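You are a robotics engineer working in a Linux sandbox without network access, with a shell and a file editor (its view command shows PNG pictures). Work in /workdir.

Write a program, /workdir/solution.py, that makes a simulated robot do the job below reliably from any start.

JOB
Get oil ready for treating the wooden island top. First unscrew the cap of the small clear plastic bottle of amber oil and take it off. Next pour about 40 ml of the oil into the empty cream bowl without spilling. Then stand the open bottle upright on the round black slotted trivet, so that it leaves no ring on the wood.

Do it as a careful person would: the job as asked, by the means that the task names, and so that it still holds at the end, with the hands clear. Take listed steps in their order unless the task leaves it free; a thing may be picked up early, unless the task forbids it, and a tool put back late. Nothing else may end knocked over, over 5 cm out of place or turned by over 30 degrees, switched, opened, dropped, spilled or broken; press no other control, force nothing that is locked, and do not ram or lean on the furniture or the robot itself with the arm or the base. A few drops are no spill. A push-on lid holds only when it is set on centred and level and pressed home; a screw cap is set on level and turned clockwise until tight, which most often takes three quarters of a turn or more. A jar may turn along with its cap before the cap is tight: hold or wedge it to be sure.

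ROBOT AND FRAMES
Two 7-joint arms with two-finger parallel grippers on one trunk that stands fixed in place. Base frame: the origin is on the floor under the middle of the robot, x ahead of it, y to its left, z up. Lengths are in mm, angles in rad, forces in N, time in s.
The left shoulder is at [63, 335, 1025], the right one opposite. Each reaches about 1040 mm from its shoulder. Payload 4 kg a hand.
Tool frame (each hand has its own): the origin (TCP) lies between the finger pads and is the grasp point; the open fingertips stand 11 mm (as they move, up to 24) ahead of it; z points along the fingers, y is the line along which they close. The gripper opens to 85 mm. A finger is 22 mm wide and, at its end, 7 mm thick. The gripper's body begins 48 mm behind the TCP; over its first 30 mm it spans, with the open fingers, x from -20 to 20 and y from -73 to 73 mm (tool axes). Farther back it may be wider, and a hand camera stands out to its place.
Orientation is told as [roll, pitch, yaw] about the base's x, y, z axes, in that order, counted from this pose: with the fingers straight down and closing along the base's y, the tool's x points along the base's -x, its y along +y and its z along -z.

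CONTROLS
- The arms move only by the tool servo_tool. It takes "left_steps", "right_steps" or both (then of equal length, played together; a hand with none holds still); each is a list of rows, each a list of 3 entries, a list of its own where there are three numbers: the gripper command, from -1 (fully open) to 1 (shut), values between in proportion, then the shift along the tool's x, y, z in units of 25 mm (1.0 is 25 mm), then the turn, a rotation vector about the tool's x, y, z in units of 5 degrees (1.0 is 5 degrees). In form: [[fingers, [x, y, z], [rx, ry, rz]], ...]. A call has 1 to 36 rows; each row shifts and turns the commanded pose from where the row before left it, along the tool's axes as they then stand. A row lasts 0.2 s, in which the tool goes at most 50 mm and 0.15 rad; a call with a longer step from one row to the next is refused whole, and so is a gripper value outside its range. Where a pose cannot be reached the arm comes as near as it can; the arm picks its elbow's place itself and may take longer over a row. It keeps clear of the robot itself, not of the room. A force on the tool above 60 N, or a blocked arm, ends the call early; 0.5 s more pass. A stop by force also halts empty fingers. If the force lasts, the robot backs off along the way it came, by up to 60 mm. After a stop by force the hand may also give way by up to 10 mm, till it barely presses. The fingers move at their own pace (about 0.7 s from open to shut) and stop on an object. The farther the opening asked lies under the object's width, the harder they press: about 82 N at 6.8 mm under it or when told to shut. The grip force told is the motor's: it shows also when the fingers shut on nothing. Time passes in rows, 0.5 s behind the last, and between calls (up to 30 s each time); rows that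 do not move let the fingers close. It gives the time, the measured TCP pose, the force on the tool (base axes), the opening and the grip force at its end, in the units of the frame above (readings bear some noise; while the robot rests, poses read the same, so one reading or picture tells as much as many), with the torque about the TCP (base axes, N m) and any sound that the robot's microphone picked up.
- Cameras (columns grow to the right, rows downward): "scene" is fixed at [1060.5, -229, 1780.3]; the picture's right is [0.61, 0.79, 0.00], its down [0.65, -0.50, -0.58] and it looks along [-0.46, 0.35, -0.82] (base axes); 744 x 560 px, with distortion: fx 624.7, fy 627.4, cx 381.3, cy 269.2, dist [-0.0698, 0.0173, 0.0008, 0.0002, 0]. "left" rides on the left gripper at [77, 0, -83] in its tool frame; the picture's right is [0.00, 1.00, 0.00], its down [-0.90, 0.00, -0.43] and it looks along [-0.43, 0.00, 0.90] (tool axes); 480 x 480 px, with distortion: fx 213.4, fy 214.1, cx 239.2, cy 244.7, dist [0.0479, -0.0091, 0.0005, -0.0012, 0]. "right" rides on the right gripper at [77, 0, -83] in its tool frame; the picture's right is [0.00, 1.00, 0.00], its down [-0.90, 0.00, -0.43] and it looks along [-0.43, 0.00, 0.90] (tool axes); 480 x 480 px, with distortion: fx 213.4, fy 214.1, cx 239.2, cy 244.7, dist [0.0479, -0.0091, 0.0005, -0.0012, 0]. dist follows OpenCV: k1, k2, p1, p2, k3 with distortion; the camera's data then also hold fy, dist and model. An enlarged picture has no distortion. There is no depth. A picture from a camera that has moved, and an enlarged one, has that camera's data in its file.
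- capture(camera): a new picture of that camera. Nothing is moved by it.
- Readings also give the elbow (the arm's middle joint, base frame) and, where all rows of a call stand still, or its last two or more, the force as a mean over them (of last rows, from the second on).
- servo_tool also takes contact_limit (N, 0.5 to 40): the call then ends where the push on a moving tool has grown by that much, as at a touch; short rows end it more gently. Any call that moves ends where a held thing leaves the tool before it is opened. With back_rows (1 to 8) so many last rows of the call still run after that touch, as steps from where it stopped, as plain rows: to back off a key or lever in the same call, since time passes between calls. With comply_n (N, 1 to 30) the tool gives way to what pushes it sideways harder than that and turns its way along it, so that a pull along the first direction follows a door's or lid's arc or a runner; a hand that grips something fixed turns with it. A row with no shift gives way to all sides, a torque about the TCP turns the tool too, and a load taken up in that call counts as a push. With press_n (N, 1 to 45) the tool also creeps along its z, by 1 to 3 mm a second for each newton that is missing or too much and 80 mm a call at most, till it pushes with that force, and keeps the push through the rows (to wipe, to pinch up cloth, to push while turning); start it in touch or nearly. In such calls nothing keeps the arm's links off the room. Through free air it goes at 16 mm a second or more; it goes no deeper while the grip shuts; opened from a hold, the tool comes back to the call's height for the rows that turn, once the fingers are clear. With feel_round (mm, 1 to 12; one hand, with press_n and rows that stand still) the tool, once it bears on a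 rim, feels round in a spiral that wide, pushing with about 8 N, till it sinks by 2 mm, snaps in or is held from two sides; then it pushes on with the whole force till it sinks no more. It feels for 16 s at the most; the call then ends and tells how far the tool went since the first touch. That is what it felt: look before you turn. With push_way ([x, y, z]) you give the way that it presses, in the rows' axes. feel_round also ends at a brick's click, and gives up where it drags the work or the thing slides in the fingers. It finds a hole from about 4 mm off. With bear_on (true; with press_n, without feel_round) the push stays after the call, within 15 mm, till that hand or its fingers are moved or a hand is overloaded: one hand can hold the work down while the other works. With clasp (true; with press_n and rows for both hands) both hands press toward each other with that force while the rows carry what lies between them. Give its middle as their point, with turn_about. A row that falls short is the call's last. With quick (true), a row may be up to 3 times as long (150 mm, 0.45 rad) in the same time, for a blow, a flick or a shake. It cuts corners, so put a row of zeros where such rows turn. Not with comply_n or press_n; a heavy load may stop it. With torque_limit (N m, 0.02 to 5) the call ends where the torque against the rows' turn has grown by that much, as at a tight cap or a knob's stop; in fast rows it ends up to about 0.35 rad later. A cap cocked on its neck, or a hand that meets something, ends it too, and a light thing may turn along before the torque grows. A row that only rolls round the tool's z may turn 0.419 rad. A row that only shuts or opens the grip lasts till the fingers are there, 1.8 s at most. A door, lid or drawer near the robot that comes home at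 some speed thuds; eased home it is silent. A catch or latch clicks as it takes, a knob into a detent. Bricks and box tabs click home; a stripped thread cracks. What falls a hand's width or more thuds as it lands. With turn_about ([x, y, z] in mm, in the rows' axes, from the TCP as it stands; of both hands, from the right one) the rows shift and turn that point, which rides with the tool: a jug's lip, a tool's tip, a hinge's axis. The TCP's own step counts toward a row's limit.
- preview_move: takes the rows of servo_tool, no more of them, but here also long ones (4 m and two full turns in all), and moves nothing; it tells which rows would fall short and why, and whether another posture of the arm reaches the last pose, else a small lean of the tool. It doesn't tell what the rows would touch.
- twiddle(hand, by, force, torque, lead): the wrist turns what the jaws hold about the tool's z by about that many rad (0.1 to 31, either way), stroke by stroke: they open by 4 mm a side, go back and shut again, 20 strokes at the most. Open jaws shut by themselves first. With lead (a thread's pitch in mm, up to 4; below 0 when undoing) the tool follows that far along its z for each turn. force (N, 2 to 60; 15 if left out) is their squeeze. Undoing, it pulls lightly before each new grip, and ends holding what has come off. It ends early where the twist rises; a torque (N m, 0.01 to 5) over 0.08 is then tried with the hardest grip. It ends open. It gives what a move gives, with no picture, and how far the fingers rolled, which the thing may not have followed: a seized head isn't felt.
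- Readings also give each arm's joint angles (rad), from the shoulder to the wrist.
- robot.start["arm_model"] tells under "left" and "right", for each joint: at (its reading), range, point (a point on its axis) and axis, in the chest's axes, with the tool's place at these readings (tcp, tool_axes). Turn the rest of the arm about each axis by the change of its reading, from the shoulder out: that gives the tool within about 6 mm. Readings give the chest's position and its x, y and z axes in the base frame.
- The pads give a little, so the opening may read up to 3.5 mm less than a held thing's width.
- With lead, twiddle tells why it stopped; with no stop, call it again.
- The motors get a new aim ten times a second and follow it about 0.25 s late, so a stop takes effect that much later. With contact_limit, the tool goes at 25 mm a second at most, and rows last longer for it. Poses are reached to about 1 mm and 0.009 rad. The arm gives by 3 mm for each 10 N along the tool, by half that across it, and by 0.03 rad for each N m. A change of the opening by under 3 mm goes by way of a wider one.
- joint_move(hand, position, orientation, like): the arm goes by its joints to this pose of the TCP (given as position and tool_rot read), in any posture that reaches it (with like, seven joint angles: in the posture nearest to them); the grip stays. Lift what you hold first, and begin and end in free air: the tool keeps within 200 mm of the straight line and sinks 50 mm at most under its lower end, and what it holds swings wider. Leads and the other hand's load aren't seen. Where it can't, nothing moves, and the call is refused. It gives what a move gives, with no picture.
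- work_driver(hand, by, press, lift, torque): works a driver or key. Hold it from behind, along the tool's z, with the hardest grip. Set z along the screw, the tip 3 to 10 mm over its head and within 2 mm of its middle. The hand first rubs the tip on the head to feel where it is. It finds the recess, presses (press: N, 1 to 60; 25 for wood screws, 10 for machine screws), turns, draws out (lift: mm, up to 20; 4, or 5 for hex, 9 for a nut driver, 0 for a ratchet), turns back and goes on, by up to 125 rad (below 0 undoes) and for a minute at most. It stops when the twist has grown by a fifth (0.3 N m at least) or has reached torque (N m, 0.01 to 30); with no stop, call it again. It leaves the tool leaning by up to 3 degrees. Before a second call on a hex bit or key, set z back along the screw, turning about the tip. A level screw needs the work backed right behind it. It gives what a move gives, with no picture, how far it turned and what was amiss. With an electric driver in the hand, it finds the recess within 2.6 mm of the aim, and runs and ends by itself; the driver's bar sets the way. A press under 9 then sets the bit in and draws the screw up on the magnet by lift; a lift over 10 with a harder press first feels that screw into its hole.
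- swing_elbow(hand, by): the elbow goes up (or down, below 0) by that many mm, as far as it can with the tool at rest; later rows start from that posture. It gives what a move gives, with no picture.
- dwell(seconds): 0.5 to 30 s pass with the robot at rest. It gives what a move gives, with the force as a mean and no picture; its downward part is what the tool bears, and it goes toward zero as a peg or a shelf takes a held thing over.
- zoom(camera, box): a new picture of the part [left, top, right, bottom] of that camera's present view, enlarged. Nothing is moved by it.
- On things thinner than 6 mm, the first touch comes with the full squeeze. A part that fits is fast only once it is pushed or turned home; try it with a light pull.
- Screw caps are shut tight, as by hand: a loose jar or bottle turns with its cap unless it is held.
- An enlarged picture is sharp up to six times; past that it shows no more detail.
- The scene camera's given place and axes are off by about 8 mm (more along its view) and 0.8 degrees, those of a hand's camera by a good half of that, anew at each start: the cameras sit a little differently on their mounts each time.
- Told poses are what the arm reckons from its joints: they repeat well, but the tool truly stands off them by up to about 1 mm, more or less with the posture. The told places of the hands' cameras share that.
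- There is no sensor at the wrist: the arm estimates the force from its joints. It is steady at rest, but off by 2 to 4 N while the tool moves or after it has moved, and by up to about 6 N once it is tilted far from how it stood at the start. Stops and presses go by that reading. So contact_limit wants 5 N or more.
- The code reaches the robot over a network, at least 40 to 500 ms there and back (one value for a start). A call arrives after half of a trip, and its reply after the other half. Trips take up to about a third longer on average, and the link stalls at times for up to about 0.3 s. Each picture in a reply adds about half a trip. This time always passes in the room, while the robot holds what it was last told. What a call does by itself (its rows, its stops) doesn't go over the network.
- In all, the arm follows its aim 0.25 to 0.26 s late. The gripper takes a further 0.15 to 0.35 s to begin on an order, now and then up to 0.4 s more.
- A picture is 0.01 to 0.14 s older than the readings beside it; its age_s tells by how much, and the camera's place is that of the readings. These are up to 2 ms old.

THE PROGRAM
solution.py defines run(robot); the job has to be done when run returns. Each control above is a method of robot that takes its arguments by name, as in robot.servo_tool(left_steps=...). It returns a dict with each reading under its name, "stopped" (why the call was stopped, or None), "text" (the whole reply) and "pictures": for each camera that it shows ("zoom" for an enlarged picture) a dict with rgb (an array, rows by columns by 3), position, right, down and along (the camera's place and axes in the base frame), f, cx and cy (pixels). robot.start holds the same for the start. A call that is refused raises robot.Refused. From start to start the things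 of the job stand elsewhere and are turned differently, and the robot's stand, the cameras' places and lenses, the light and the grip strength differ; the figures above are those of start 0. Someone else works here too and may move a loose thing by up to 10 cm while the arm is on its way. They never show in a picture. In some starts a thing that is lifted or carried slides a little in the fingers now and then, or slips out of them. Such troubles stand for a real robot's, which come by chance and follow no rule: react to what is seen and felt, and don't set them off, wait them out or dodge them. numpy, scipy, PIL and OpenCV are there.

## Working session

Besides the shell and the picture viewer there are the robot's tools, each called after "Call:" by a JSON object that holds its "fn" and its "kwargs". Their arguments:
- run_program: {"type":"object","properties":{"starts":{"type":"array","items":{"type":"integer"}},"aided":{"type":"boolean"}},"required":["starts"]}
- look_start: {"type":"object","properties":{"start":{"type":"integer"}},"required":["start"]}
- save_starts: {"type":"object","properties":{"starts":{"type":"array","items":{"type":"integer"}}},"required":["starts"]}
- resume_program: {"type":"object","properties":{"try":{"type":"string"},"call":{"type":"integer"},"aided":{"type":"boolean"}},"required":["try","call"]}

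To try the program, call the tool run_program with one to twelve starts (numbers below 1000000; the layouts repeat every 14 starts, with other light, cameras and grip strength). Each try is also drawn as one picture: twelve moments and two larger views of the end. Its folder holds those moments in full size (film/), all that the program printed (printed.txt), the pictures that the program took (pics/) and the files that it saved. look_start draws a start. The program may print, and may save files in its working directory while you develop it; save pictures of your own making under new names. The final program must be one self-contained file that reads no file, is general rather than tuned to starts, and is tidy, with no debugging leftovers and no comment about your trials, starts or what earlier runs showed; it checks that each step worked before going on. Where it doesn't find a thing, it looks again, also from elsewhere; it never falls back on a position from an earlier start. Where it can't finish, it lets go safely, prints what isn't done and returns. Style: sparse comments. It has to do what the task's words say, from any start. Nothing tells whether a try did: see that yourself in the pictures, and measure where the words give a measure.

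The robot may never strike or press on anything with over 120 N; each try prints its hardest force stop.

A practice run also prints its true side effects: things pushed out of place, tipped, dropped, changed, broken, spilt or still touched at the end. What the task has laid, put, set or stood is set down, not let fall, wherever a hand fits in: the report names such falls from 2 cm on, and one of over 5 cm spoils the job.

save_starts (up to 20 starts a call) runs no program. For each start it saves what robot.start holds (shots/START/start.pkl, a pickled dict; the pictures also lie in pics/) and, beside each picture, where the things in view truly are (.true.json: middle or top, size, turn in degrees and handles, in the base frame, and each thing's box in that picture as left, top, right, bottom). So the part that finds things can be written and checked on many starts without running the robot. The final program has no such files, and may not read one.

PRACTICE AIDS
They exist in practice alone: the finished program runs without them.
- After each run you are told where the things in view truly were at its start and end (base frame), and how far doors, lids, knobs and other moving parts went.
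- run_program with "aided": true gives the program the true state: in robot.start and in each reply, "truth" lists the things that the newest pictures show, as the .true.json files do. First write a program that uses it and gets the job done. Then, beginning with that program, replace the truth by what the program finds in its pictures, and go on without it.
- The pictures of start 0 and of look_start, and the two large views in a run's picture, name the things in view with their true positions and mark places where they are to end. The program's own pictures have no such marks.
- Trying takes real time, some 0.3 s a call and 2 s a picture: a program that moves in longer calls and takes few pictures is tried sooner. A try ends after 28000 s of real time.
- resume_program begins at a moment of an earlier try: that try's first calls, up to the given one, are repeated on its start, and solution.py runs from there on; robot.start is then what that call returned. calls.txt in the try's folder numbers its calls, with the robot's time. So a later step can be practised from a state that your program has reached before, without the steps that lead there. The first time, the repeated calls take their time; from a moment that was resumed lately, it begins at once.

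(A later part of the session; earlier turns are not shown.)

```bash
cd /workdir/dev; ls; wc -l p*.py; cat p0_head.py p1_vision.py
```

```text
__pycache__
base.py
brief.sh
build.sh
cam.py
data.py
dev_extra.py
dev_resume.py
dev_tail.py
hold_data.py
joints.py
k1.py
kin.py
mont.py
p0_head.py
p1_vision.py
p2_fit.py
p3_arm.py
p4_job.py
pick.py
rig.py
show.sh
sol.py
t_cap.py
t_capcal.py
t_fit.py
t_hold.py
t_hold2.py
t_mask.py
t_pool.py
t_ringcal.py
t_scene.py
t_start.py
t_tip.py
t_tone.py
t_triv.py
try.sh
   86 p0_head.py
  135 p1_vision.py
  185 p2_fit.py
  139 p3_arm.py
  528 p4_job.py
   15 pick.py
 1088 total
"""Unscrew the oil bottle, pour about 40 ml into the cream bowl and stand the bottle on the trivet.

One hand holds the bottle from the side. The other unscrews the cap, sets it down and then
watches the pool in the bowl, whose radius tells how much has been poured.
Lengths are in mm and angles in rad, in the base frame; heights count from the worktop.
"""
import contextlib
import itertools
import math

import cv2
import numpy as np
from scipy.ndimage import gaussian_filter1d
from scipy.spatial.transform import Rotation

DEG = math.pi / 180
UP = np.array([0.0, 0.0, 1.0])
FINGERS_DOWN = np.diag([-1.0, 1.0, -1.0])

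WORKTOP = 915.0
BOTTLE_RADIUS, BOTTLE_HEIGHT, LIP_RADIUS = 27.0, 148.0, 11.0
CAP_RADIUS, CAP_TOP, RING_HEIGHT = 14.8, 151.0, 131.3
RIM_RADIUS, RIM_HEIGHT = 75.4, 67.0
TRIVET_RADIUS, TRIVET_HEIGHT = 90.0, 18.0

WANTED_ML, CLOSE_ENOUGH_ML, ML_PER_DEGREE = 40.0, 3.0, 10.0
DRY_TILT, STEEPEST_TILT = 76.0, 100.0  # degrees
GRIP_HEIGHT, GRIP_DIP, GRIP_WIDTH, MOST_SLIDE = 66.0, 12 * DEG, 47.0, 15.0
CARRY_HEIGHT, CLEAR_TO_THE_RIGHT, MOST_OFF_MIDDLE = 95.0, 380.0, 58.0
WRIST_TO_TCP, WRIST_REACH = 309.5, 720.0
CAMERA_ON_TOOL = np.array([77.0, 0.0, -83.0])
OVERVIEWS = [(520, 335, 300, 10, 35), (560, 220, 340, 25, 40), (640, 330, 340, 40, 35)]  # as in Arm.hover


class Trouble(Exception):
    """A step didn't work."""


class Slipped(Trouble):
    """What a hand held has left it."""


# ---------------------------------------------------------------- geometry

def unit(v):
    v = np.asarray(v, float)
    return v / np.linalg.norm(v, axis=-1, keepdims=True)


def level(heading):
    return np.array([math.cos(heading), math.sin(heading), 0.0])


def bearing(v):
    return math.atan2(v[1], v[0])


def apart(a, b):
    return math.hypot(a[0] - b[0], a[1] - b[1])


def wrapped(angle):
    return (angle + math.pi) % (2 * math.pi) - math.pi


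def at_height(p, height):
    return np.array([p[0], p[1], WORKTOP + height])


def turn(axis, angle):
    return Rotation.from_rotvec(unit(axis) * angle).as_matrix()


def turn_onto(a, b):
    return turn(np.cross(a, b) + 1e-9, math.acos(np.clip(a @ b, -1, 1)))


def turn_between(r1, r2):
    return Rotation.from_matrix(r1.T @ r2).as_rotvec()


def facing(heading, dip):
    """Tool axes that point toward the heading, dipped below level, with the camera on top."""
    z = level(heading) * math.cos(dip) - UP * math.sin(dip)
    y = level(heading - math.pi / 2)
    return np.column_stack([np.cross(y, z), y, z])


# ---------------------------------------------------------------- vision

STEP = 4.0
GRID = np.stack(np.meshgrid(np.arange(300, 1250, STEP), np.arange(-680, 720, STEP), indexing="ij"), -1)


def ramp(values, zero, one):
    return np.clip((values - zero) / (one - zero), 0, 1)


class View:
    """A picture with its camera. Colours are judged against the worktop's wood in the same picture."""

    def __init__(self, picture, shift=0.0):
        self.log = np.log(cv2.GaussianBlur(picture["rgb"].astype(np.float32), (0, 0), 0.7) + 4)
        self.eye = np.array(picture["position"], float) + shift
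        self.axes = np.array([picture["right"], picture["down"], picture["along"]], float)
        self.focal = np.array([picture["f"], picture.get("fy", picture["f"])], float)
        self.middle = np.array([picture["cx"], picture["cy"]], float)
        self.dist = np.array(picture.get("dist", np.zeros(5)), float)
        self.size = np.array(self.log.shape[1::-1])
        tones = self.log @ np.array([[0, 1, 0], [1, -1, 1], [0, 0, -1]], np.float32)
        pink = (tones[..., 0] > 4.7) & (abs(tones[..., 1] - 0.16) < 0.11) & (abs(tones[..., 2] - 0.08) < 0.12)
        tones -= np.median(tones[pink], axis=0) if pink.sum() > 500 else np.float32([5.25, 0.14, 0.08])
        self.light, self.red, self.yellow = tones.transpose(2, 0, 1)

    def project(self, points):
        c = (np.asarray(points, float) - self.eye) @ self.axes.T
        depth = np.maximum(c[..., 2], 1e-3)
        x, y = c[..., 0] / depth, c[..., 1] / depth
        r2 = x * x + y * y
        k1, k2, p1, p2, k3 = self.dist
        gain = np.where(r2 < 3, 1 + r2 * (k1 + r2 * (k2 + r2 * k3)), 1)
        x, y = (x * gain + 2 * p1 * x * y + p2 * (r2 + 2 * x * x),
                y * gain + 2 * p2 * x * y + p1 * (r2 + 2 * y * y))
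        return np.clip(np.stack([x, y], -1) * self.focal + self.middle, -9999, 9999)

    def shows(self, points, margin=2):
        uv = self.project(points)
        return ((uv > margin) & (uv < self.size - 1 - margin)).all(-1)

    def pick(self, image, uv):
        uv = uv.astype(np.float32)
        return cv2.remap(np.ascontiguousarray(image, np.float32), uv[..., 0], uv[..., 1], cv2.INTER_LINEAR)

    def plan(self, image, height, xy=GRID):
        """The image as a map of the level plane at that height."""
        return self.pick(image, self.project(np.dstack([xy, np.full(xy.shape[:2], WORKTOP + height)])))

    def wood(self):
        return (ramp(abs(self.red), 0.11, 0.07) * ramp(abs(self.yellow), 0.15, 0.10)
                * ramp(self.light, -0.7, -0.5))

    def pale(self):
        return ramp(self.red, -0.04, -0.08) * ramp(self.light, -0.35, -0.2)

    def black(self):
        return ramp(self.light, -0.25, -0.45) * ramp(self.red, 0.04, -0.02)

    def brown(self):
        return (ramp(self.light, -0.2, -0.45) * ramp(self.red, 0.0, 0.07)
                * ramp(self.yellow, 0.0, 0.07) * ramp(self.yellow - self.red, 0.3, 0.18))


def band_mean(plan, inner, outer):
    n = int(outer / STEP) + 1
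    radius = STEP * np.hypot(*np.mgrid[-n:n + 1, -n:n + 1])
    kernel = ((radius >= inner) & (radius <= outer)).astype(np.float32)
    return cv2.filter2D(plan, -1, kernel / kernel.sum(), borderType=cv2.BORDER_CONSTANT)


def seen_mean(view, image, height, inner, outer, least=0.5):
    """Mean of the image over a ring round each map point, as far as the picture shows that ring."""
    seen = band_mean(view.plan(np.ones_like(image), height), inner, outer)
    return band_mean(view.plan(image, height), inner, outer) / np.maximum(seen, least)


def peaks(score, least, spacing):
    """The spots of the worktop where the score is highest, best first."""
    score, found = score.copy(), []
    while score.max() > least:
        found.append(at_height(GRID[np.unravel_index(score.argmax(), score.shape)], 0))
        score[distance_map(found[-1]) < spacing] = 0
    return found


def distance_map(point):
    return np.linalg.norm(GRID - point[:2], axis=-1)


def find_trivet(view):
    height = TRIVET_HEIGHT - 4
    black, light = view.black(), view.plan(view.light, height)
    slotted = band_mean(ramp(abs(light - cv2.GaussianBlur(light, (0, 0), 1.5)), 0.02, 0.06), 0, 65)
    score = (seen_mean(view, black, height, 81, 88) * seen_mean(view, view.wood(), height, 100, 114)
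             * ramp(seen_mean(view, black, height, 0, 70), 0.15, 0.4) * ramp(slotted, 0.25, 0.5))
    return next(iter(peaks(score, 0.45, 150)), None)


def find_any_bowls(view):
    pale = view.pale()
    return peaks(seen_mean(view, pale, RIM_HEIGHT, 50, 72) * (1 - seen_mean(view, pale, RIM_HEIGHT, 80, 92))
                 * ramp(seen_mean(view, view.wood(), RIM_HEIGHT, 85, 115), 0.1, 0.3), 0.45, 140)


def find_bowl(view):
    """The bowl that is cream all over."""
    cream = seen_mean(view, view.pale() * ramp(view.yellow, -0.05, -0.02), RIM_HEIGHT, 0, 68)
    rated = [(cream.flat[distance_map(bowl).argmin()], bowl) for bowl in find_any_bowls(view)]
    share, bowl = max(rated, key=lambda pair: pair[0], default=(0, None))
    return bowl if share > 0.75 else None


def find_bottle(view, near=None):
    """The capped bottle: a brown cap over amber oil, with wood round its foot."""
    away = unit(GRID - view.eye[:2])
    across = away[..., ::-1] * [1, -1]
    brown, wood = view.brown(), view.wood()

    def mean(image, height, offsets, ahead=0):
        return np.mean([view.plan(image, height, GRID + o * across + ahead * away) for o in offsets], axis=0)

    cap = (mean(brown, 148, (-9, 0, 9)) + mean(brown, 138, (-9, 0, 9))) / 2
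    beside_cap = mean(brown, 143, (-26, -21, 21, 26))
    oil = mean(brown, 74, (-16, -8, 0, 8, 16))
    beside_oil = mean(brown, 74, (-40, -34, 34, 40))
    body = 1 - (mean(wood, 45, (-18, 0, 18)) + mean(wood, 15, (-18, 0, 18))) / 2
    round_foot = (mean(wood, 0, (-42, -35, 35, 42)) + mean(wood, 0, (-25, 0, 25), -36)) / 2
    score = (cap * (1 - 0.6 * beside_cap) * (0.3 + 0.7 * oil) * (1 - 0.8 * beside_oil)
             * (0.3 + 0.7 * body) * (0.15 + 0.85 * round_foot))
    if near is not None:
        score *= distance_map(near) < 170
    return next(iter(peaks(cv2.GaussianBlur(score, (0, 0), 0.8), 0.2, 60)), None)
```

```bash
cd /workdir/dev; cat p2_fit.py p3_arm.py
```

```text
# An outline is an array of rows [point, normal]; the thing's own tone lies behind each normal.

def hoop(eye, centre, radius, axis=UP, arc=(-math.pi, math.pi), inward=False):
    """The outline of a circle, with angles counted from its side toward the eye."""
    side = unit(np.cross(axis, eye - centre))
    near = np.cross(side, axis)
    angles = np.arange(*arc, 0.09)[:, None]
    points = centre + radius * (np.cos(angles) * near + np.sin(angles) * side)
    normals = unit(np.cross(np.cos(angles) * side - np.sin(angles) * near, eye - points))
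    return np.stack([points, -normals if inward else normals], axis=1)


def hoops(eye, ring, axis, arcs):
    return np.vstack([hoop(eye, ring + height * axis, radius, axis, arc, inward)
                      for radius, height, arc, inward in arcs])


def ring_outline(eye, ring, axis=UP):
    return hoops(eye, ring, axis, [(14.6, -1.9, (-1.5, 1.5), False), (14.7, -0.8, (1.65, 4.65), False),
                                   (11.9, 0.0, (-1.3, 1.3), True), (11.8, -2.2, (1.85, 4.45), True)])


def cap_outline(eye, ring, axis=UP):
    across = np.cross(axis, eye - ring)
    side, lean = unit(across), CAP_RADIUS / np.linalg.norm(across)
    normals = [lean * np.cross(side, axis) + way * math.sqrt(1 - lean ** 2) * side for way in (-1, 1)]
    flanks = [[ring + CAP_RADIUS * normal + height * axis, normal]
              for normal in normals for height in np.linspace(5, 17, 20)]
    arcs = [(14.6, -1.9, (-1.5, 1.5), False), (14.5, 3.2, (-0.8, 0.8), False),
            (15.0, 18.8, (-1.0, 1.0), True), (14.1, 18.8, (2.3, 4.0), False)]
    return np.vstack([flanks, hoops(eye, ring, axis, arcs)])


def pads_outline(eye, tcp, axes):
    """The inner faces of the wide open fingers."""
    rows = []
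    for way in (-1, 1):
        corners = tcp + [[x, 42.6 * way, z] for x, z in ((-11.8, -22), (-11.8, 11), (11.8, 11), (11.8, -22))] @ axes.T
        for start, end in zip(corners, corners[1:]):
            points = np.linspace(start, end, 26)[2:-2]
            rows.append(np.stack([points, way * unit(np.cross(eye - points, end - start))], axis=1))
    return np.vstack(rows)


def in_picture(view, outline):
    """Pixels and normals of an outline, and the pixels to a millimetre there."""
    pixels = view.project(outline[:, 0])
    normals = view.project(outline.sum(1)) - pixels
    return pixels, unit(normals + 1e-9), np.median(np.linalg.norm(normals, axis=1))


def best_shift(view, tone, outline, shifts, blur, contrast):
    """The shift that lays the outline best on the tone's edges."""
    _, normals, scale = in_picture(view, outline)
    sigma = np.clip(blur * scale, 1, 20)
    down, right = np.gradient(cv2.GaussianBlur(tone, (0, 0), sigma))
    pixels = view.project(outline[:, 0] + shifts[:, None])
    drops = -2.5 * sigma * (view.pick(right, pixels) * normals[:, 0] + view.pick(down, pixels) * normals[:, 1])
    return shifts[np.tanh(drops / (3 * contrast)).mean(1).argmax()]


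def edges_near(view, tone, pixels, normals, reach):
    """Along each normal, the offset at which the tone drops most sharply, and the size of that drop."""
    offsets = np.arange(-reach - 5, reach + 5.01, 0.5)
    samples = pixels[:, None] + offsets[:, None] * normals[:, None]
    drop = -7.5 * gaussian_filter1d(view.pick(tone, samples), 3.0, axis=1, order=1)
    usable = ((samples > 3) & (samples < view.size - 4)).all(-1) & (abs(offsets) <= reach)
    drop *= usable & (drop >= np.roll(drop, 1, axis=1)) & (drop >= np.roll(drop, -1, axis=1))
    best = (drop * (1 - 0.5 * (offsets / reach) ** 2)).argmax(1)
    return offsets[best], drop[np.arange(len(best)), best]


def fit_outline(view, tone, model, guess, slack, reach, contrast):
    """Fit the numbers of an outline, model(numbers), to the edges within reach.

    Returns the numbers and the share of the outline that lies on an edge.
    """
    guess, slack = np.array(guess, float), np.array(slack, float)
    numbers, share = guess, 0.0
    for span in reach * np.array([1.0, 0.8, 0.5, 0.4]):
        outline = model(numbers)
        if view.shows(outline[:, 0]).mean() < 0.3:
            return guess, 0.0
        pixels, normals, scale = in_picture(view, outline)
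        offsets, drops = edges_near(view, tone, pixels, normals, max(span * scale, 2.5))
        slopes = np.column_stack([20 * ((view.project(model(numbers + nudge)[:, 0]) - pixels) * normals).sum(1)
                                  for nudge in np.diag(slack) / 20])
        change = np.zeros(len(guess))
        for width in max(0.15 * span * scale, 0.7) * np.array([8, 4, 2, 1, 1]):
            weights = (drops > contrast) / (1 + ((offsets - slopes @ change) / width) ** 2) ** 2 / (2 * width) ** 2
            change = np.linalg.solve(slopes.T @ (weights[:, None] * slopes) + np.eye(len(guess)),
                                     slopes.T @ (weights * offsets) - (numbers - guess) / slack)
        numbers = numbers + change * slack
        share = np.mean((drops > contrast) & (abs(offsets - slopes @ change) < max(0.25 * reach * scale, 1.5)))
    return numbers, share


def lattice(*ranges):
    return np.array(list(itertools.product(*(np.arange(-reach, reach + 0.01, step) for reach, step in ranges))))


def camera_error(view, tcp, axes):
    """How far a hand's camera sits from its told place, in the tool's axes, judged by its own fingers."""
    shift = best_shift(view, -view.light, pads_outline(view.eye, tcp, axes),
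                       lattice((14, 2), (14, 2), (28, 2)) @ view.axes, 0.8, 0.15)
    shift, share = fit_outline(view, -view.light, lambda n: pads_outline(view.eye, tcp + n, axes),
                               shift, [3, 3, 3], 2.0, 0.12)
    return -shift @ axes if share > 0.65 else None


def neck_tone(view, ring):
    """How like the dark brown cap and neck ring each pixel is, with the glints on the cap's ribs filled in."""
    pixels = max(round(0.9 * view.focal[0] / ((ring - view.eye) @ view.axes[2])), 1)
    tone = cv2.morphologyEx(view.red + view.yellow - 0.6 * view.light, cv2.MORPH_CLOSE, np.ones((1, 2 * pixels + 1)))
    return np.clip(tone, -0.1, 0.9)


def fit_neck(view, outline, foot, reach):
    """The foot of the upright bottle, from the outline of its cap or neck ring."""
    ring = foot + RING_HEIGHT * UP
    tone = neck_tone(view, ring)
    ring += best_shift(view, tone, outline(view.eye, ring),
                       lattice((reach, 1.5), (reach, 1.5), (4.5, 1.5)), 0.9, 0.2)
    ring, share = fit_outline(view, tone, lambda p: outline(view.eye, p), ring, [3, 3, 3], 2.0, 0.1)
    return ring - RING_HEIGHT * UP, share


def fit_held_neck(view, outline, tcp, axes, ring, dip):
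    """The held bottle's neck ring in the tool's frame, and the tool's dip at which the bottle is upright.

    A bottle in the fingers may slide along itself and swivel about the line between the pads.
    """
    def placed(n):
        axis = facing(0, n[3])[2]
        return n[:3] @ [axis, [0, 1, 0], np.cross(axis, [0, 1, 0])], axis

    def model(n):
        return outline(view.eye, tcp + axes @ placed(n)[0], axes @ placed(n)[1])

    tone, fits = neck_tone(view, tcp + axes @ ring), []
    held = ring @ turn([0, 1, 0], dip)
    shifts = lattice((24, 1), (1.5, 1.5), (9, 1)) - [15, 0, 2]
    for tried in dip + np.array([0, -5, 5, 10, 15]) * DEG:
        frame = axes @ turn([0, 1, 0], tried)
        shift = best_shift(view, tone, model(np.r_[held, tried]), shifts @ frame.T, 0.7, 0.2) @ frame
        fits.append(fit_outline(view, tone, model, np.r_[held + shift, tried], [2, 2, 2, 1.5 * DEG], 1.5, 0.1))
    numbers, share = max(fits, key=lambda fit: fit[1] - 0.3 * abs(fit[0][3] - dip) - 0.008 * abs(fit[0][2] - held[2]))
    return placed(numbers)[0], numbers[3], share


def fit_round(view, tone, foot, radius, height, contrast):
    """The foot of a round thing, from its outer edge at that height."""
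    foot = foot + best_shift(view, tone, hoop(view.eye, foot + height * UP, radius),
                             lattice((24, 2), (24, 2), (0, 1)), 2.0, contrast)
    return fit_outline(view, tone, lambda p: hoop(view.eye, p + height * UP, radius), foot, [6, 6, 6], 4.0, contrast)


def fit_bowl(view, foot):
    return fit_round(view, -view.red, foot, RIM_RADIUS, RIM_HEIGHT, 0.03)


def fit_trivet(view, foot):
    return fit_round(view, -view.red - 0.15 * view.light, foot, TRIVET_RADIUS, TRIVET_HEIGHT - 4, 0.05)


def read_pool(view, bowl):
    """Millilitres in the bowl (None if the pool's edge isn't clear), and whether oil still stirs them."""
    def edge(radius, x=0.0, y=0.0):
        return hoop(view.eye, bowl + [x, y, 14.7 + 0.72 * (radius - 39.8)], radius)

    def along(image, radii):
        return view.pick(image, view.project([edge(radius)[:, 0] for radius in radii]))

    tint = np.median(along(view.yellow, range(18, 30))) - np.median(along(view.yellow, range(56, 62)))
    if tint < 0.08:
        return 0.0, False
    radii, blue = np.arange(26, 58, 0.25), view.log[..., 2]
    rise = np.percentile(gaussian_filter1d(along(blue, radii), 4, axis=0, order=1), 45, axis=1)
    outermost = radii[np.flatnonzero((rise > 0.6 * rise.max()) & (rise >= np.roll(rise, 1)))[-1]]
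    (radius, _, _), share = fit_outline(view, -blue, lambda n: edge(*n), [outermost, 0, 0], [2, 0.7, 0.7], 2.5, 0.05)
    millilitres = max(25.7 + 0.796e-3 * (radius ** 3 - 39.8 ** 3), 1.0)
    print('   pool r %.2f (%.2f) share %.2f tint %.2f' % (radius, outermost, share, tint))  # DEV
    return millilitres if share > 0.35 else None, tint > 0.33 + 0.02 * (radius - 35)


# ---------------------------------------------------------------- arms

class Arm:
    def __init__(self, robot, readings, side):
        self.robot, self.readings, self.side = robot, readings, side
        self.sign = 1 if side == "left" else -1
        model = robot.start["arm_model"][side]
        self.shoulder = np.array(robot.start["chest position"]) + model["point"][1]
        self.roll_sense = np.sign(np.dot(model["axis"][6], model["tool_axes"][2]))
        self.opening = 85.0
        self.camera_error = np.zeros(3)
        self.calibrated = self.calibrate(robot.start["pictures"][side])

    @property
    def tcp(self):
        return np.array(self.readings[self.side + "_position"], float)

    @property
    def axes(self):
        return Rotation.from_euler("xyz", self.readings[self.side + "_tool_rot"]).as_matrix() @ FINGERS_DOWN

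    @property
    def width(self):
        return self.readings[self.side + "_width"]

    def radial(self, point):
        return bearing(point - self.shoulder)

    def stretch(self, point, axes):
        return np.linalg.norm(point - WRIST_TO_TCP * axes[:, 2] - self.shoulder)

    def call(self, control, **arguments):
        reply = getattr(self.robot, control)(**arguments)
        self.readings.update(reply)
        return reply["stopped"]

    def rows(self, poses):
        point, axes, rows = self.tcp, self.axes, []
        for next_point, next_axes in poses:
            rows.append([1 - self.opening / 42.5, (axes.T @ (next_point - point) / 25).tolist(),
                         (turn_between(axes, next_axes) / (5 * DEG)).tolist()])
            point, axes = next_point, next_axes
        return rows

    def play(self, poses, **options):
        """Run through the poses; returns why the arm stopped early, if it did."""
        rows = self.rows(poses)
        for first in range(0, len(rows), 36):
            stopped = self.call("servo_tool", **{self.side + "_steps": rows[first:first + 36]}, **options)
            if stopped and "left the tool" in stopped:
                raise Slipped(f"the {self.side} hand lost what it held")
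            if stopped:
                return stopped
        return None

    def line(self, point, axes=None, step=30.0, turn_step=0.11):
        start, first = self.tcp, self.axes
        swing = np.zeros(3) if axes is None else turn_between(first, axes)
        count = math.ceil(max(np.linalg.norm(point - start) / step, np.linalg.norm(swing) / turn_step, 1))
        return [(start + (point - start) * part, first @ Rotation.from_rotvec(swing * part).as_matrix())
                for part in np.arange(1, count + 1) / count]

    def follow(self, poses):
        stopped = self.play(poses)
        point, axes = poses[-1]
        if stopped:
            raise Trouble(f"the {self.side} arm was stopped: {stopped}")
        if np.linalg.norm(point - self.tcp) > 12 or np.linalg.norm(turn_between(self.axes, axes)) > 0.08:
            raise Trouble(f"the {self.side} arm fell short of {point.round()}")

    def move(self, point, axes=None, **pace):
        self.follow(self.line(point, axes, **pace))

    def feel(self, point, axes=None, limit=6):
        """Move slowly toward the point; True if something was met on the way."""
        return self.play(self.line(point, axes, step=3.5), contact_limit=limit) is not None

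    def fingers(self, opening):
        self.opening = opening
        self.play([(self.tcp, self.axes)])

    def unwind(self):
        """Roll the last joint to the middle of its range."""
        angle = -self.roll_sense * self.readings[self.side + "_joint angles"][6]
        count = math.ceil(abs(angle) / 0.25) + 1
        self.follow([(self.tcp, self.axes @ turn(UP, angle * k / count)) for k in range(1, count + 1)])

    def hover(self, x, outward, height, inward_degrees, dip_degrees):
        """Go to a pose on the arm's own side."""
        self.move(np.array([x, self.sign * outward, WORKTOP + height]),
                  facing(-self.sign * inward_degrees * DEG, dip_degrees * DEG))

    def park(self):
        self.hover(430, 335, 280, 0, 60)

    def calibrate(self, picture):
        error = camera_error(View(picture), self.tcp, self.axes)
        if error is not None:
            self.camera_error = error
        self.whole_view, self.whole_view_pose = self.view_of(picture), (self.tcp, self.axes)
        return error is not None

    def view_of(self, picture):
        return View(picture, self.axes @ self.camera_error)

    def picture(self):
        return self.robot.capture(camera=self.side)["pictures"][self.side]

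    def look(self):
        return self.view_of(self.picture())

    def look_closely(self, point, radius):
        """An enlarged picture of a ball of that radius round the point."""
        view, (tcp, axes) = self.whole_view, self.whole_view_pose
        point = tcp + axes @ self.axes.T @ (point - self.tcp)
        middle = np.clip(view.project(point), 40, 440)
        half = np.clip(abs(view.project(point + radius * view.axes[:2]) - middle).max(), 40, 240)
        corner = np.clip(middle - half, 0, 480 - 2 * half)
        box = [int(v) for v in (*corner, *(corner + 2 * half))]
        return self.view_of(self.robot.zoom(camera=self.side, box=box)["pictures"]["zoom"])

    def watch(self, thing, other, elsewhere=False):
        """Look steeply down at the thing, aside from the other arm's way to it."""
        options = []
        for steep, distance, aside in itertools.product((58, 53, 48, 43), (400, 450, 520, 600), range(30, 91, 10)):
            away = level(other.radial(thing) + math.pi - self.sign * aside * DEG)
            eye = thing + distance * (away * math.cos(steep * DEG) + UP * math.sin(steep * DEG))
            heading = bearing(-away) + np.clip(wrapped(self.radial(eye) - bearing(-away)), -0.4, 0.4)
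            axes = facing(heading, (steep - 22) * DEG)
            point = eye - axes @ CAMERA_ON_TOOL
            stretch, gap = self.stretch(point, axes), abs(np.cross(point - thing, level(other.radial(thing)))[2])
            excesses = [stretch - WRIST_REACH + 20, 340 - stretch, 200 - gap, -point[1] - CLEAR_TO_THE_RIGHT,
                        90 - np.linalg.norm(point - self.tcp) if elsewhere else 0]
            cost = (np.maximum(excesses, 0).sum() + 0.03 * distance - 0.8 * steep
                    + 10 * abs(wrapped(heading - self.radial(point))))
            options.append((cost, point, axes))
        self.move(*min(options, key=lambda option: option[0])[1:])
```

```bash
cd /workdir/dev; cat p4_job.py
```

```text
# ---------------------------------------------------------------- the job

class Job:
    def __init__(self, robot):
        self.robot = robot
        readings = dict(robot.start)
        self.arms = [Arm(robot, readings, side) for side in ("left", "right")]
        self.holder, self.helper = self.arms
        self.bottle = self.bowl = self.trivet = None
        self.other_bowls = []
        self.neck = cap_outline
        self.ring, self.dip = None, GRIP_DIP  # how the bottle sits in the holder's fingers
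        self.has_cap = False
        self.poured = 0.0

    # ---- finding things

    def views(self, arms):
        """Pictures of the worktop from the scene camera and from ever new places of the free hands."""
        for pose in OVERVIEWS:
            yield View(self.robot.capture(camera="scene")["pictures"]["scene"])
            for arm in arms:
                arm.hover(*pose)
                yield arm.look()

    def search(self, finder, name, first_view, arms):
        for view in itertools.chain([first_view], self.views(arms)):
            found = finder(view)
            if found is not None:
                return found
        raise Trouble(f"the {name} was not found")

    def note_bowl(self, view):
        bowl = find_bowl(view)
        if bowl is not None and apart(bowl, self.bowl) < 150:
            self.bowl = bowl

    def survey(self):
        for arm in self.arms:
            arm.unwind()
            if not arm.calibrated:
                arm.park()
                arm.calibrate(arm.picture())
        scene = View(self.robot.start["pictures"]["scene"])
        self.bottle = self.search(find_bottle, "bottle", scene, self.arms)
        self.bowl = self.search(find_bowl, "cream bowl", scene, self.arms)
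        self.trivet = self.search(find_trivet, "trivet", scene, self.arms)

        def spare_reach(arm):
            return min(965 - apart(self.bowl, arm.shoulder), 1045 - apart(self.trivet, arm.shoulder),
                       1010 - apart(self.bottle, arm.shoulder))

        self.helper, self.holder = sorted(self.arms, key=spare_reach)
        print('holder', self.holder.side, self.bottle, self.bowl, self.trivet, [a.camera_error for a in self.arms])  # DEV
        self.other_bowls = [bowl for bowl in find_any_bowls(scene) if apart(bowl, self.bowl) > 100]
        self.note_bowl(self.holder.whole_view)
        self.helper.park()

    # ---- the bottle in the hand

    def on_bottle(self, height):
        """The point of the held bottle's axis at that height, in the tool's frame."""
        return self.ring + (height - RING_HEIGHT) * facing(0, self.dip)[2]

    def bottle_point(self, height):
        return self.holder.tcp + self.holder.axes @ self.on_bottle(height)

    def upright(self, foot, heading):
        axes = facing(heading, self.dip)
        return foot - axes @ self.on_bottle(0), axes

    def slide(self):
        return -self.on_bottle(GRIP_HEIGHT) @ facing(0, self.dip)[2]

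    def check_hold(self, *outlines):
        """Measure how the bottle sits in the fingers now, and which of the outlines its neck has."""
        arm = self.holder
        if arm.width < GRIP_WIDTH + 1:
            raise Slipped("the bottle slipped out of the fingers")
        for radius in (45, 60):
            view = arm.look_closely(self.bottle_point(RING_HEIGHT - 5), radius)
            fits = [(*fit_held_neck(view, outline, arm.tcp, arm.axes, self.ring, self.dip), outline)
                    for outline in outlines or [self.neck]]
            ring, dip, share, outline = max(fits, key=lambda fit: fit[2])
            print('  hold', ring, '%.1f' % (dip / DEG), ['%.2f' % f[2] for f in fits], arm.width)  # DEV
            if share > 0.55:
                self.ring, self.dip, self.neck = ring, dip, outline
                return True
        return False

    def carry(self, point, axes=None):
        self.holder.move(point, axes, step=20, turn_step=0.07)
        return self.check_hold()

    def lower_onto(self, spot, heading):
        """Lower the bottle till it stands on the spot; False if nothing bears it there."""
        arm = self.holder
        if self.bottle_point(0)[2] > spot[2] + 15:
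            arm.move(*self.upright(spot + 15 * UP, heading), step=15)
        for _ in range(3):
            touched = arm.feel(*self.upright(spot - 9 * UP, heading))
            print('  down', touched, self.bottle_point(0) - spot)  # DEV
            if not touched or self.bottle_point(0)[2] < spot[2] + 6:
                return touched
            self.check_hold()
        return False

    def release(self):
        arm, self.ring = self.holder, None
        arm.fingers(85)
        arm.move(arm.tcp - 90 * arm.axes[:, 2], step=15)

    # ---- taking the bottle

    def approach_heading(self, so_far=None):
        """The heading from which the open hand reaches the bottle with most room."""
        arm, grip = self.holder, at_height(self.bottle, GRIP_HEIGHT)

        def cost(heading):
            axes, way = facing(heading, GRIP_DIP), level(heading)
            toward_chest = arm.sign * (heading - arm.radial(grip))
            total = max(75 * toward_chest, -25 * toward_chest) - 20 * (heading == so_far)
            total += 2 * max(arm.stretch(grip, axes) - WRIST_REACH + 10, 0)
            total += max(290 - arm.stretch(grip - 115 * axes[:, 2], axes), 0)
            for bowl in (self.bowl, *self.other_bowls):
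                for back, room in ((0, 140), (60, 165), (120, 165), (200, 165), (280, 140)):
                    total += max(room - apart(bowl, grip - back * way), 0)
            return total

        headings = list(arm.radial(grip) + np.arange(-85, 86, 5) * DEG)
        return min(headings if so_far is None else headings + [so_far], key=cost)

    def face_bottle(self):
        """Hover behind the bottle till it is seen where it was expected; returns the hand's heading."""
        arm, heading = self.holder, self.approach_heading()
        for _ in range(4):
            arm.move(at_height(arm.tcp, max(arm.tcp[2] - WORKTOP, 215)))
            if arm.axes[2, 2] < -0.5 or abs(heading - bearing(arm.axes[:, 2])) > 40 * DEG:
                # Passing in line with the arm keeps wrist and shoulder from flipping over.
                radial, distance = arm.radial(self.bottle), max(apart(self.bottle, arm.shoulder) - 130, 580)
                arm.move(at_height(arm.shoulder + distance * level(radial), 215), facing(radial, GRIP_DIP))
            arm.move(at_height(self.bottle, 215) - 130 * level(heading), facing(heading, 18 * DEG))
            view, expected, faced = arm.look(), self.bottle, heading
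            self.note_bowl(view)
            if self.neck is cap_outline:
                self.bottle = self.search(lambda v: find_bottle(v, self.bottle), "bottle", view, [self.helper])
            else:
                self.sight_neck(48)
            print('  lookout', self.bottle, '%.0f %.0f' % (heading / DEG, arm.radial(self.bottle) / DEG), self.bowl)  # DEV
            if self.helper.tcp[0] > 450:
                self.helper.park()
            heading = self.approach_heading(faced)
            if apart(expected, self.bottle) < 50 and abs(heading - faced) < 12 * DEG:
                break
        return heading

    def sight_neck(self, reach):
        """Update the bottle's place from a close look at its neck; False if it isn't there."""
        view = self.holder.look_closely(at_height(self.bottle, 138), 25 + reach)
        foot, share = fit_neck(view, self.neck, at_height(self.bottle, 0), reach)
        print('  cap', foot, '%.2f' % share)  # DEV
        if share > 0.5 and abs(foot[2] - WORKTOP) < 8:
            self.bottle = foot
            return True
        return False

    def close_in(self, heading):
        """Put the open fingers round the bottle, looking again at each stage."""
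        arm, axes = self.holder, facing(heading, GRIP_DIP)
        if not self.sight_neck(18):
            return False
        for back in (120, 48, 0):
            if arm.play(arm.line(at_height(self.bottle, GRIP_HEIGHT) - back * axes[:, 2], axes, step=18)):
                return False
            if not self.sight_neck(12):
                return False
        if apart(self.bottle, arm.tcp) > 3:
            arm.move(at_height(self.bottle, GRIP_HEIGHT), axes, step=6)
        return True

    def lift(self):
        """Grip the bottle and raise it; False if it didn't come along properly."""
        arm = self.holder
        arm.fingers(GRIP_WIDTH)
        if not GRIP_WIDTH + 2 < arm.width < 2 * BOTTLE_RADIUS + 3 or not self.sight_neck(6):
            return False
        self.ring, self.dip = (self.bottle + RING_HEIGHT * UP - arm.tcp) @ arm.axes, GRIP_DIP
        for rise in (30, CARRY_HEIGHT - 30):
            arm.move(arm.tcp + rise * UP, step=12)
            if not self.check_hold() or self.slide() > MOST_SLIDE:
                self.put_back()
                return False
        return True

    def put_back(self):
        if self.bottle_point(0)[2] > WORKTOP + 4:
            spot, heading = at_height(self.bottle, 0), bearing(self.holder.axes[:, 2])
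            if apart(spot, self.bottle_point(0)) > 30:
                heading = self.approach_heading()
                self.carry(*self.upright(spot + CARRY_HEIGHT * UP, heading))
            self.lower_onto(spot, heading)

    def take_bottle(self):
        for _ in range(6):
            try:
                if self.close_in(self.face_bottle()) and self.lift():
                    return
            except Slipped as slip:
                print(slip)
            self.back_off()
        raise Trouble("the bottle could not be taken")

    def back_off(self):
        arm, self.ring = self.holder, None
        arm.fingers(85)
        arm.move(arm.tcp - max(120 - apart(arm.tcp, self.bottle), 1) * arm.axes[:, 2], step=15)

    def regrip(self):
        self.put_back()
        self.back_off()
        self.take_bottle()

    def holding(self, step):
        """Do a step with the bottle in hand; where it slips out, take it again and start the step anew."""
        for _ in range(3):
            try:
                return step()
            except Slipped as slip:
                print(f"Taking the bottle again: {slip}.")
            self.bottle = at_height(self.holder.tcp, 0)
            self.back_off()
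            self.helper.park()
            self.take_bottle()
        raise Trouble("the bottle keeps slipping out")

    # ---- the cap

    def present_bottle(self):
        """Hold the bottle between the arms, leaning toward the helper."""
        holder, helper = self.holder, self.helper
        place = np.array([650.0, -40.0 * holder.sign, WORKTOP + CARRY_HEIGHT + GRIP_HEIGHT])
        axes = turn(level(helper.radial(place) - math.pi / 2), 18 * DEG) @ facing(holder.radial(place), self.dip)
        self.carry(place - axes @ self.on_bottle(GRIP_HEIGHT), axes)

    def unscrew(self):
        helper = self.helper
        for _ in range(4):
            top = self.bottle_point(CAP_TOP)
            axis = unit(top - self.bottle_point(0))
            axes = turn_onto(UP, axis) @ facing(helper.radial(top), 90 * DEG)
            helper.move(top + 48 * axis, axes)
            helper.opening = 48
            helper.move(top + 9 * axis, axes, step=10)
            stopped = helper.call("twiddle", hand=helper.side, by=-12, force=40, torque=2.0, lead=-3)
            print('  twiddle', stopped, helper.width, helper.readings['strokes'])  # DEV
            self.has_cap = abs(helper.width - 2 * CAP_RADIUS) < 2.5 and self.draw_cap(axis)
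            if not self.has_cap:
                helper.fingers(48)
                helper.move(helper.tcp + 45 * axis, step=10)
            self.check_hold(cap_outline, ring_outline)
            helper.unwind()
            if self.neck is ring_outline:
                helper.hover(600, 250, 215, 0, 60)
                return
            if self.has_cap:
                raise Trouble("the open neck can't be seen")
        raise Trouble("the cap doesn't come off")

    def draw_cap(self, axis):
        self.helper.opening = 24
        try:
            return not self.helper.feel(self.helper.tcp + 45 * axis, limit=12)
        except Slipped:
            return False

    def free_spots(self, view):
        """Bare spots of the worktop within the helper's reach, those with most room first."""
        wood, reach = view.wood(), distance_map(self.helper.shoulder)
        bare = np.minimum(seen_mean(view, wood, 0, 0, 48, 1), seen_mean(view, wood, RIM_HEIGHT, 0, 40, 1))
        allowed = ((reach > 450) & (reach < 660) & (GRID[..., 1] > -CLEAR_TO_THE_RIGHT)
                   & (distance_map(self.bottle) > 70) & (distance_map(self.bowl) > 180))
        for part in (0.5, 0.75, 1.0):
            allowed &= distance_map(self.holder.shoulder + part * (self.holder.tcp - self.holder.shoulder)) > 230
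        return peaks(allowed * (bare + 0.1 * seen_mean(view, wood, 0, 50, 110)), 0.93, 80)

    def put_cap_down(self):
        arm = self.helper
        for outward in (250, 120, 340):
            arm.hover(600, outward, 215, 0, 60)
            for spot in self.free_spots(arm.look())[:2]:
                axes, leaning = facing(arm.radial(spot), 90 * DEG), facing(arm.radial(spot), 75 * DEG)
                arm.move(spot + 135 * UP, leaning)
                arm.move(spot + 45 * UP, axes, step=20)
                touched = arm.feel(spot + 18 * UP, axes)
                if touched and arm.tcp[2] > WORKTOP + 33:
                    touched = arm.feel(spot + 18 * UP, axes)
                print('  cap spot', spot, touched, arm.tcp)  # DEV
                if touched and arm.tcp[2] <= WORKTOP + 33:
                    arm.fingers(55)
                    self.has_cap = False
                arm.move(spot + 45 * UP, axes)
                arm.move(spot + 135 * UP, leaning)
                if not self.has_cap:
                    return
        raise Trouble("there is no free spot for the cap")

    def step_aside(self):
        (x, y, z), axes = self.pouring(0)
        self.carry(np.array([x, self.holder.sign * max(self.holder.sign * y, 280), z]), axes)

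    def open_bottle(self):
        if self.neck is cap_outline:
            self.present_bottle()
            if self.slide() > MOST_SLIDE:
                self.regrip()
                self.present_bottle()
            self.unscrew()
        self.step_aside()
        try:
            if self.has_cap:
                self.put_cap_down()
        except Slipped:
            self.has_cap = False
            print("The cap slipped out of the fingers.")
        self.helper.opening = 85
        self.helper.park()

    # ---- pouring

    def pouring(self, tilt):
        """The holder's pose at that tilt: beside the bowl when upright, the lip over its middle from 50 degrees on."""
        arm = self.holder
        distance = apart(self.bowl, arm.shoulder)
        near, far = ramp(distance, 680, 500), ramp(distance, 930, 1000)
        way = level(-arm.sign * (60 + 18 * far) * DEG)
        axes = turn(np.cross(UP, way), tilt * DEG) @ facing(0, self.dip)
        spin = turn(UP, arm.radial(self.bowl) + arm.sign * (0.08 - 0.5 * near) - bearing(axes[:, 2]))
        lip_on_tool = self.on_bottle(BOTTLE_HEIGHT) + LIP_RADIUS * facing(0, self.dip).T @ way
        height = max(125, 100 + 148 * math.cos(tilt * DEG) + 16 * math.sin(tilt * DEG) - 0.7 * max(tilt - 55, 0))
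        lip = at_height(self.bowl, height + 10 * far) - spin @ way * (15 + 180 * ramp(tilt, 50, 0))
        return lip - spin @ axes @ lip_on_tool, spin @ axes

    def tilt(self):
        return math.acos(np.clip(self.holder.axes[2] @ facing(0, self.dip)[2], -1, 1)) / DEG

    def tilt_to(self, tilt, step):
        tilts = np.linspace(self.tilt(), tilt, math.ceil(abs(tilt - self.tilt()) / step) + 2)[1:]
        self.holder.follow([self.pouring(t) for t in tilts])

    def locate(self, finder, fitter, name, place):
        """Watch a round thing with the helper's camera and measure where it stands."""
        for attempt in range(4):
            self.helper.watch(place, self.holder, elsewhere=attempt > 1)
            expected, watching = place, self.helper.tcp
            place = self.search(finder, name, self.helper.look_closely(place + 30 * UP, 215), [self.helper])
            print('  found', name, place)  # DEV
            if apart(place, expected) < 60 and apart(self.helper.tcp, watching) < 1:
                foot = self.sight(fitter, place)[1]
                if foot is not None:
                    return foot
        raise Trouble(f"the {name} can't be seen clearly")

    def sight(self, fitter, place):
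        """A close view of a round thing, and its foot (None if it is no longer there)."""
        view = self.helper.look_closely(place + 30 * UP, 115)
        foot, share = fitter(view, at_height(place, 0))
        print('  ', fitter.__name__, foot, '%.2f' % share)  # DEV
        return view, foot if share > 0.45 and abs(foot[2] - WORKTOP) < 12 else None

    def settled_pool(self):
        """What the bowl holds once the oil has stopped running; None if the bowl is gone."""
        readings = []
        while len(readings) < 10:
            self.holder.call("dwell", seconds=4)
            view, bowl = self.sight(fit_bowl, self.bowl)
            if bowl is None:
                return None
            poured, running = read_pool(view, bowl)
            print('  tilt %.2f' % self.tilt(), poured, running, self.holder.readings['time'])  # DEV
            readings.append(poured)
            steady = len(readings) > 2 and None not in readings[-2:] and abs(poured - readings[-2]) < 0.6
            if poured == 0 or steady and (poured < 10 or not running):
                break
        return next((poured for poured in reversed(readings) if poured is not None), None)

    def tipped_further(self):
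        """Whether the bottle has swivelled in the fingers so that it pours more steeply than it should."""
        ring, dip, tilt = self.ring, self.dip, self.tilt()
        if self.check_hold() and self.tilt() > tilt + 2:
            return True
        self.ring, self.dip = ring, dip
        return False

    def dose(self):
        """Tilt step by step, letting the flow die down after each; False if the pool is lost from sight."""
        while self.poured < WANTED_ML - CLOSE_ENOUGH_ML:
            tilt = self.tilt() + np.clip((WANTED_ML - self.poured) / ML_PER_DEGREE, 0.35, 2.2)
            if tilt > STEEPEST_TILT:
                raise Trouble("too little oil shows in the bowl")
            self.tilt_to(tilt, 0.7)
            if self.tipped_further():
                print('  TIPPED', self.tilt(), tilt)  # DEV
                self.tilt_to(tilt - 2, 3)
            poured = self.settled_pool()
            if poured is None:
                return False
            self.poured = poured
        return True

    def right_bottle(self):
        if self.tilt() > DRY_TILT:
            self.tilt_to(70, 3)
            self.holder.call("dwell", seconds=2)
        self.tilt_to(0, 3)

    def pour(self):
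        if self.slide() > MOST_SLIDE + 7:
            self.regrip()
        self.holder.move(*self.pouring(0), step=20)
        for _ in range(3):
            self.bowl = self.locate(find_bowl, fit_bowl, "cream bowl", self.bowl)
            self.carry(*self.pouring(0))
            self.tilt_to(DRY_TILT - 6, 3)
            self.check_hold()
            bowl = self.sight(fit_bowl, self.bowl)[1]
            if bowl is not None:
                self.bowl = bowl
                self.tilt_to(DRY_TILT, 1.5)
            done = bowl is not None and self.dose()
            self.right_bottle()
            print('  POURED', self.poured, read_pool(*self.sight(fit_bowl, self.bowl)))  # DEV
            if done:
                return
        raise Trouble("the oil in the bowl can't be measured")

    # ---- the trivet

    def overreach(self, arm):
        return max(apart(self.trivet, arm.shoulder) - 1022, 0)

    def change_hands(self):
        """Where no arm reaches both bowl and trivet, pass the bottle on by way of its first place."""
        if self.overreach(self.helper) > MOST_OFF_MIDDLE:
            raise Trouble("the trivet is out of reach")
        self.helper.park()
        self.put_back()
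        self.release()
        self.holder.move(at_height(self.holder.tcp, 230))
        self.holder.park()
        self.holder, self.helper = self.helper, self.holder
        self.take_bottle()

    def trivet_stayed(self):
        trivet = self.sight(fit_trivet, self.trivet)[1]
        return trivet is not None and apart(trivet, self.trivet) < 10

    def stand_on_trivet(self):
        self.helper.park()
        for _ in range(5):
            holder = self.holder
            heading, distance = holder.radial(self.trivet), np.clip(apart(self.trivet, holder.shoulder) - 190, 620, 900)
            self.carry(*self.upright(at_height(holder.shoulder + distance * level(heading), CARRY_HEIGHT), heading))
            self.trivet = self.locate(find_trivet, fit_trivet, "trivet", self.trivet)
            if self.overreach(holder) > MOST_OFF_MIDDLE:
                self.change_hands()
                continue
            heading = holder.radial(self.trivet)
            spot = at_height(self.trivet, TRIVET_HEIGHT) - self.overreach(holder) * level(heading)
            self.carry(*self.upright(at_height(spot, CARRY_HEIGHT), heading))
            if self.trivet_stayed() and self.lower_onto(spot, heading) and self.trivet_stayed():
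                break
            holder.move(*self.upright(at_height(spot, CARRY_HEIGHT), heading), step=15)
        else:
            raise Trouble("the bottle could not be lowered onto the trivet")
        self.release()
        foot, share = fit_neck(holder.look_closely(spot + RING_HEIGHT * UP, 45), ring_outline, spot, 18)
        print('  standing', foot - spot, '%.2f' % share)  # DEV
        holder.move(holder.tcp + 120 * UP - 60 * level(heading))
        if share < 0.4 or abs(foot[2] - spot[2]) > 8:
            raise Trouble("the bottle isn't seen standing on the trivet")

    # ---- giving up

    def free_helper(self):
        arm = self.helper
        if self.has_cap:
            self.put_cap_down()
        arm.fingers(85)
        arm.move(at_height(arm.tcp, max(arm.tcp[2] - WORKTOP + 50, 215)))
        arm.park()

    def free_holder(self):
        if self.ring is None:
            return
        if self.holder.width > GRIP_WIDTH + 1:
            if self.tilt() > 30:
                self.right_bottle()
            if self.neck is ring_outline:
                with contextlib.suppress(Trouble):
                    self.stand_on_trivet()
            if self.ring is None:
                return
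            self.put_back()
        self.release()


def run(robot):
    job = Job(robot)
    steps = [("find the bottle, bowl and trivet", job.survey),
             ("pick the bottle up", job.take_bottle),
             ("take the cap off", lambda: job.holding(job.open_bottle)),
             ("pour the oil", lambda: job.holding(job.pour)),
             ("stand the bottle on the trivet", lambda: job.holding(job.stand_on_trivet))]
    try:
        while steps:
            steps[0][1]()
            steps.pop(0)
    except (Trouble, robot.Refused) as trouble:
        print(f"Stopped: {trouble}. Not done: {'; '.join(name for name, _ in steps)}.")
        for let_go in (job.free_helper, job.free_holder):
            try:
                let_go()
            except (Trouble, robot.Refused) as further:
                print(f"While letting go: {further}.")
    else:
        print(f"Done: the cap is off, {job.poured:.0f} ml are in the bowl and the bottle stands on the trivet.")
```

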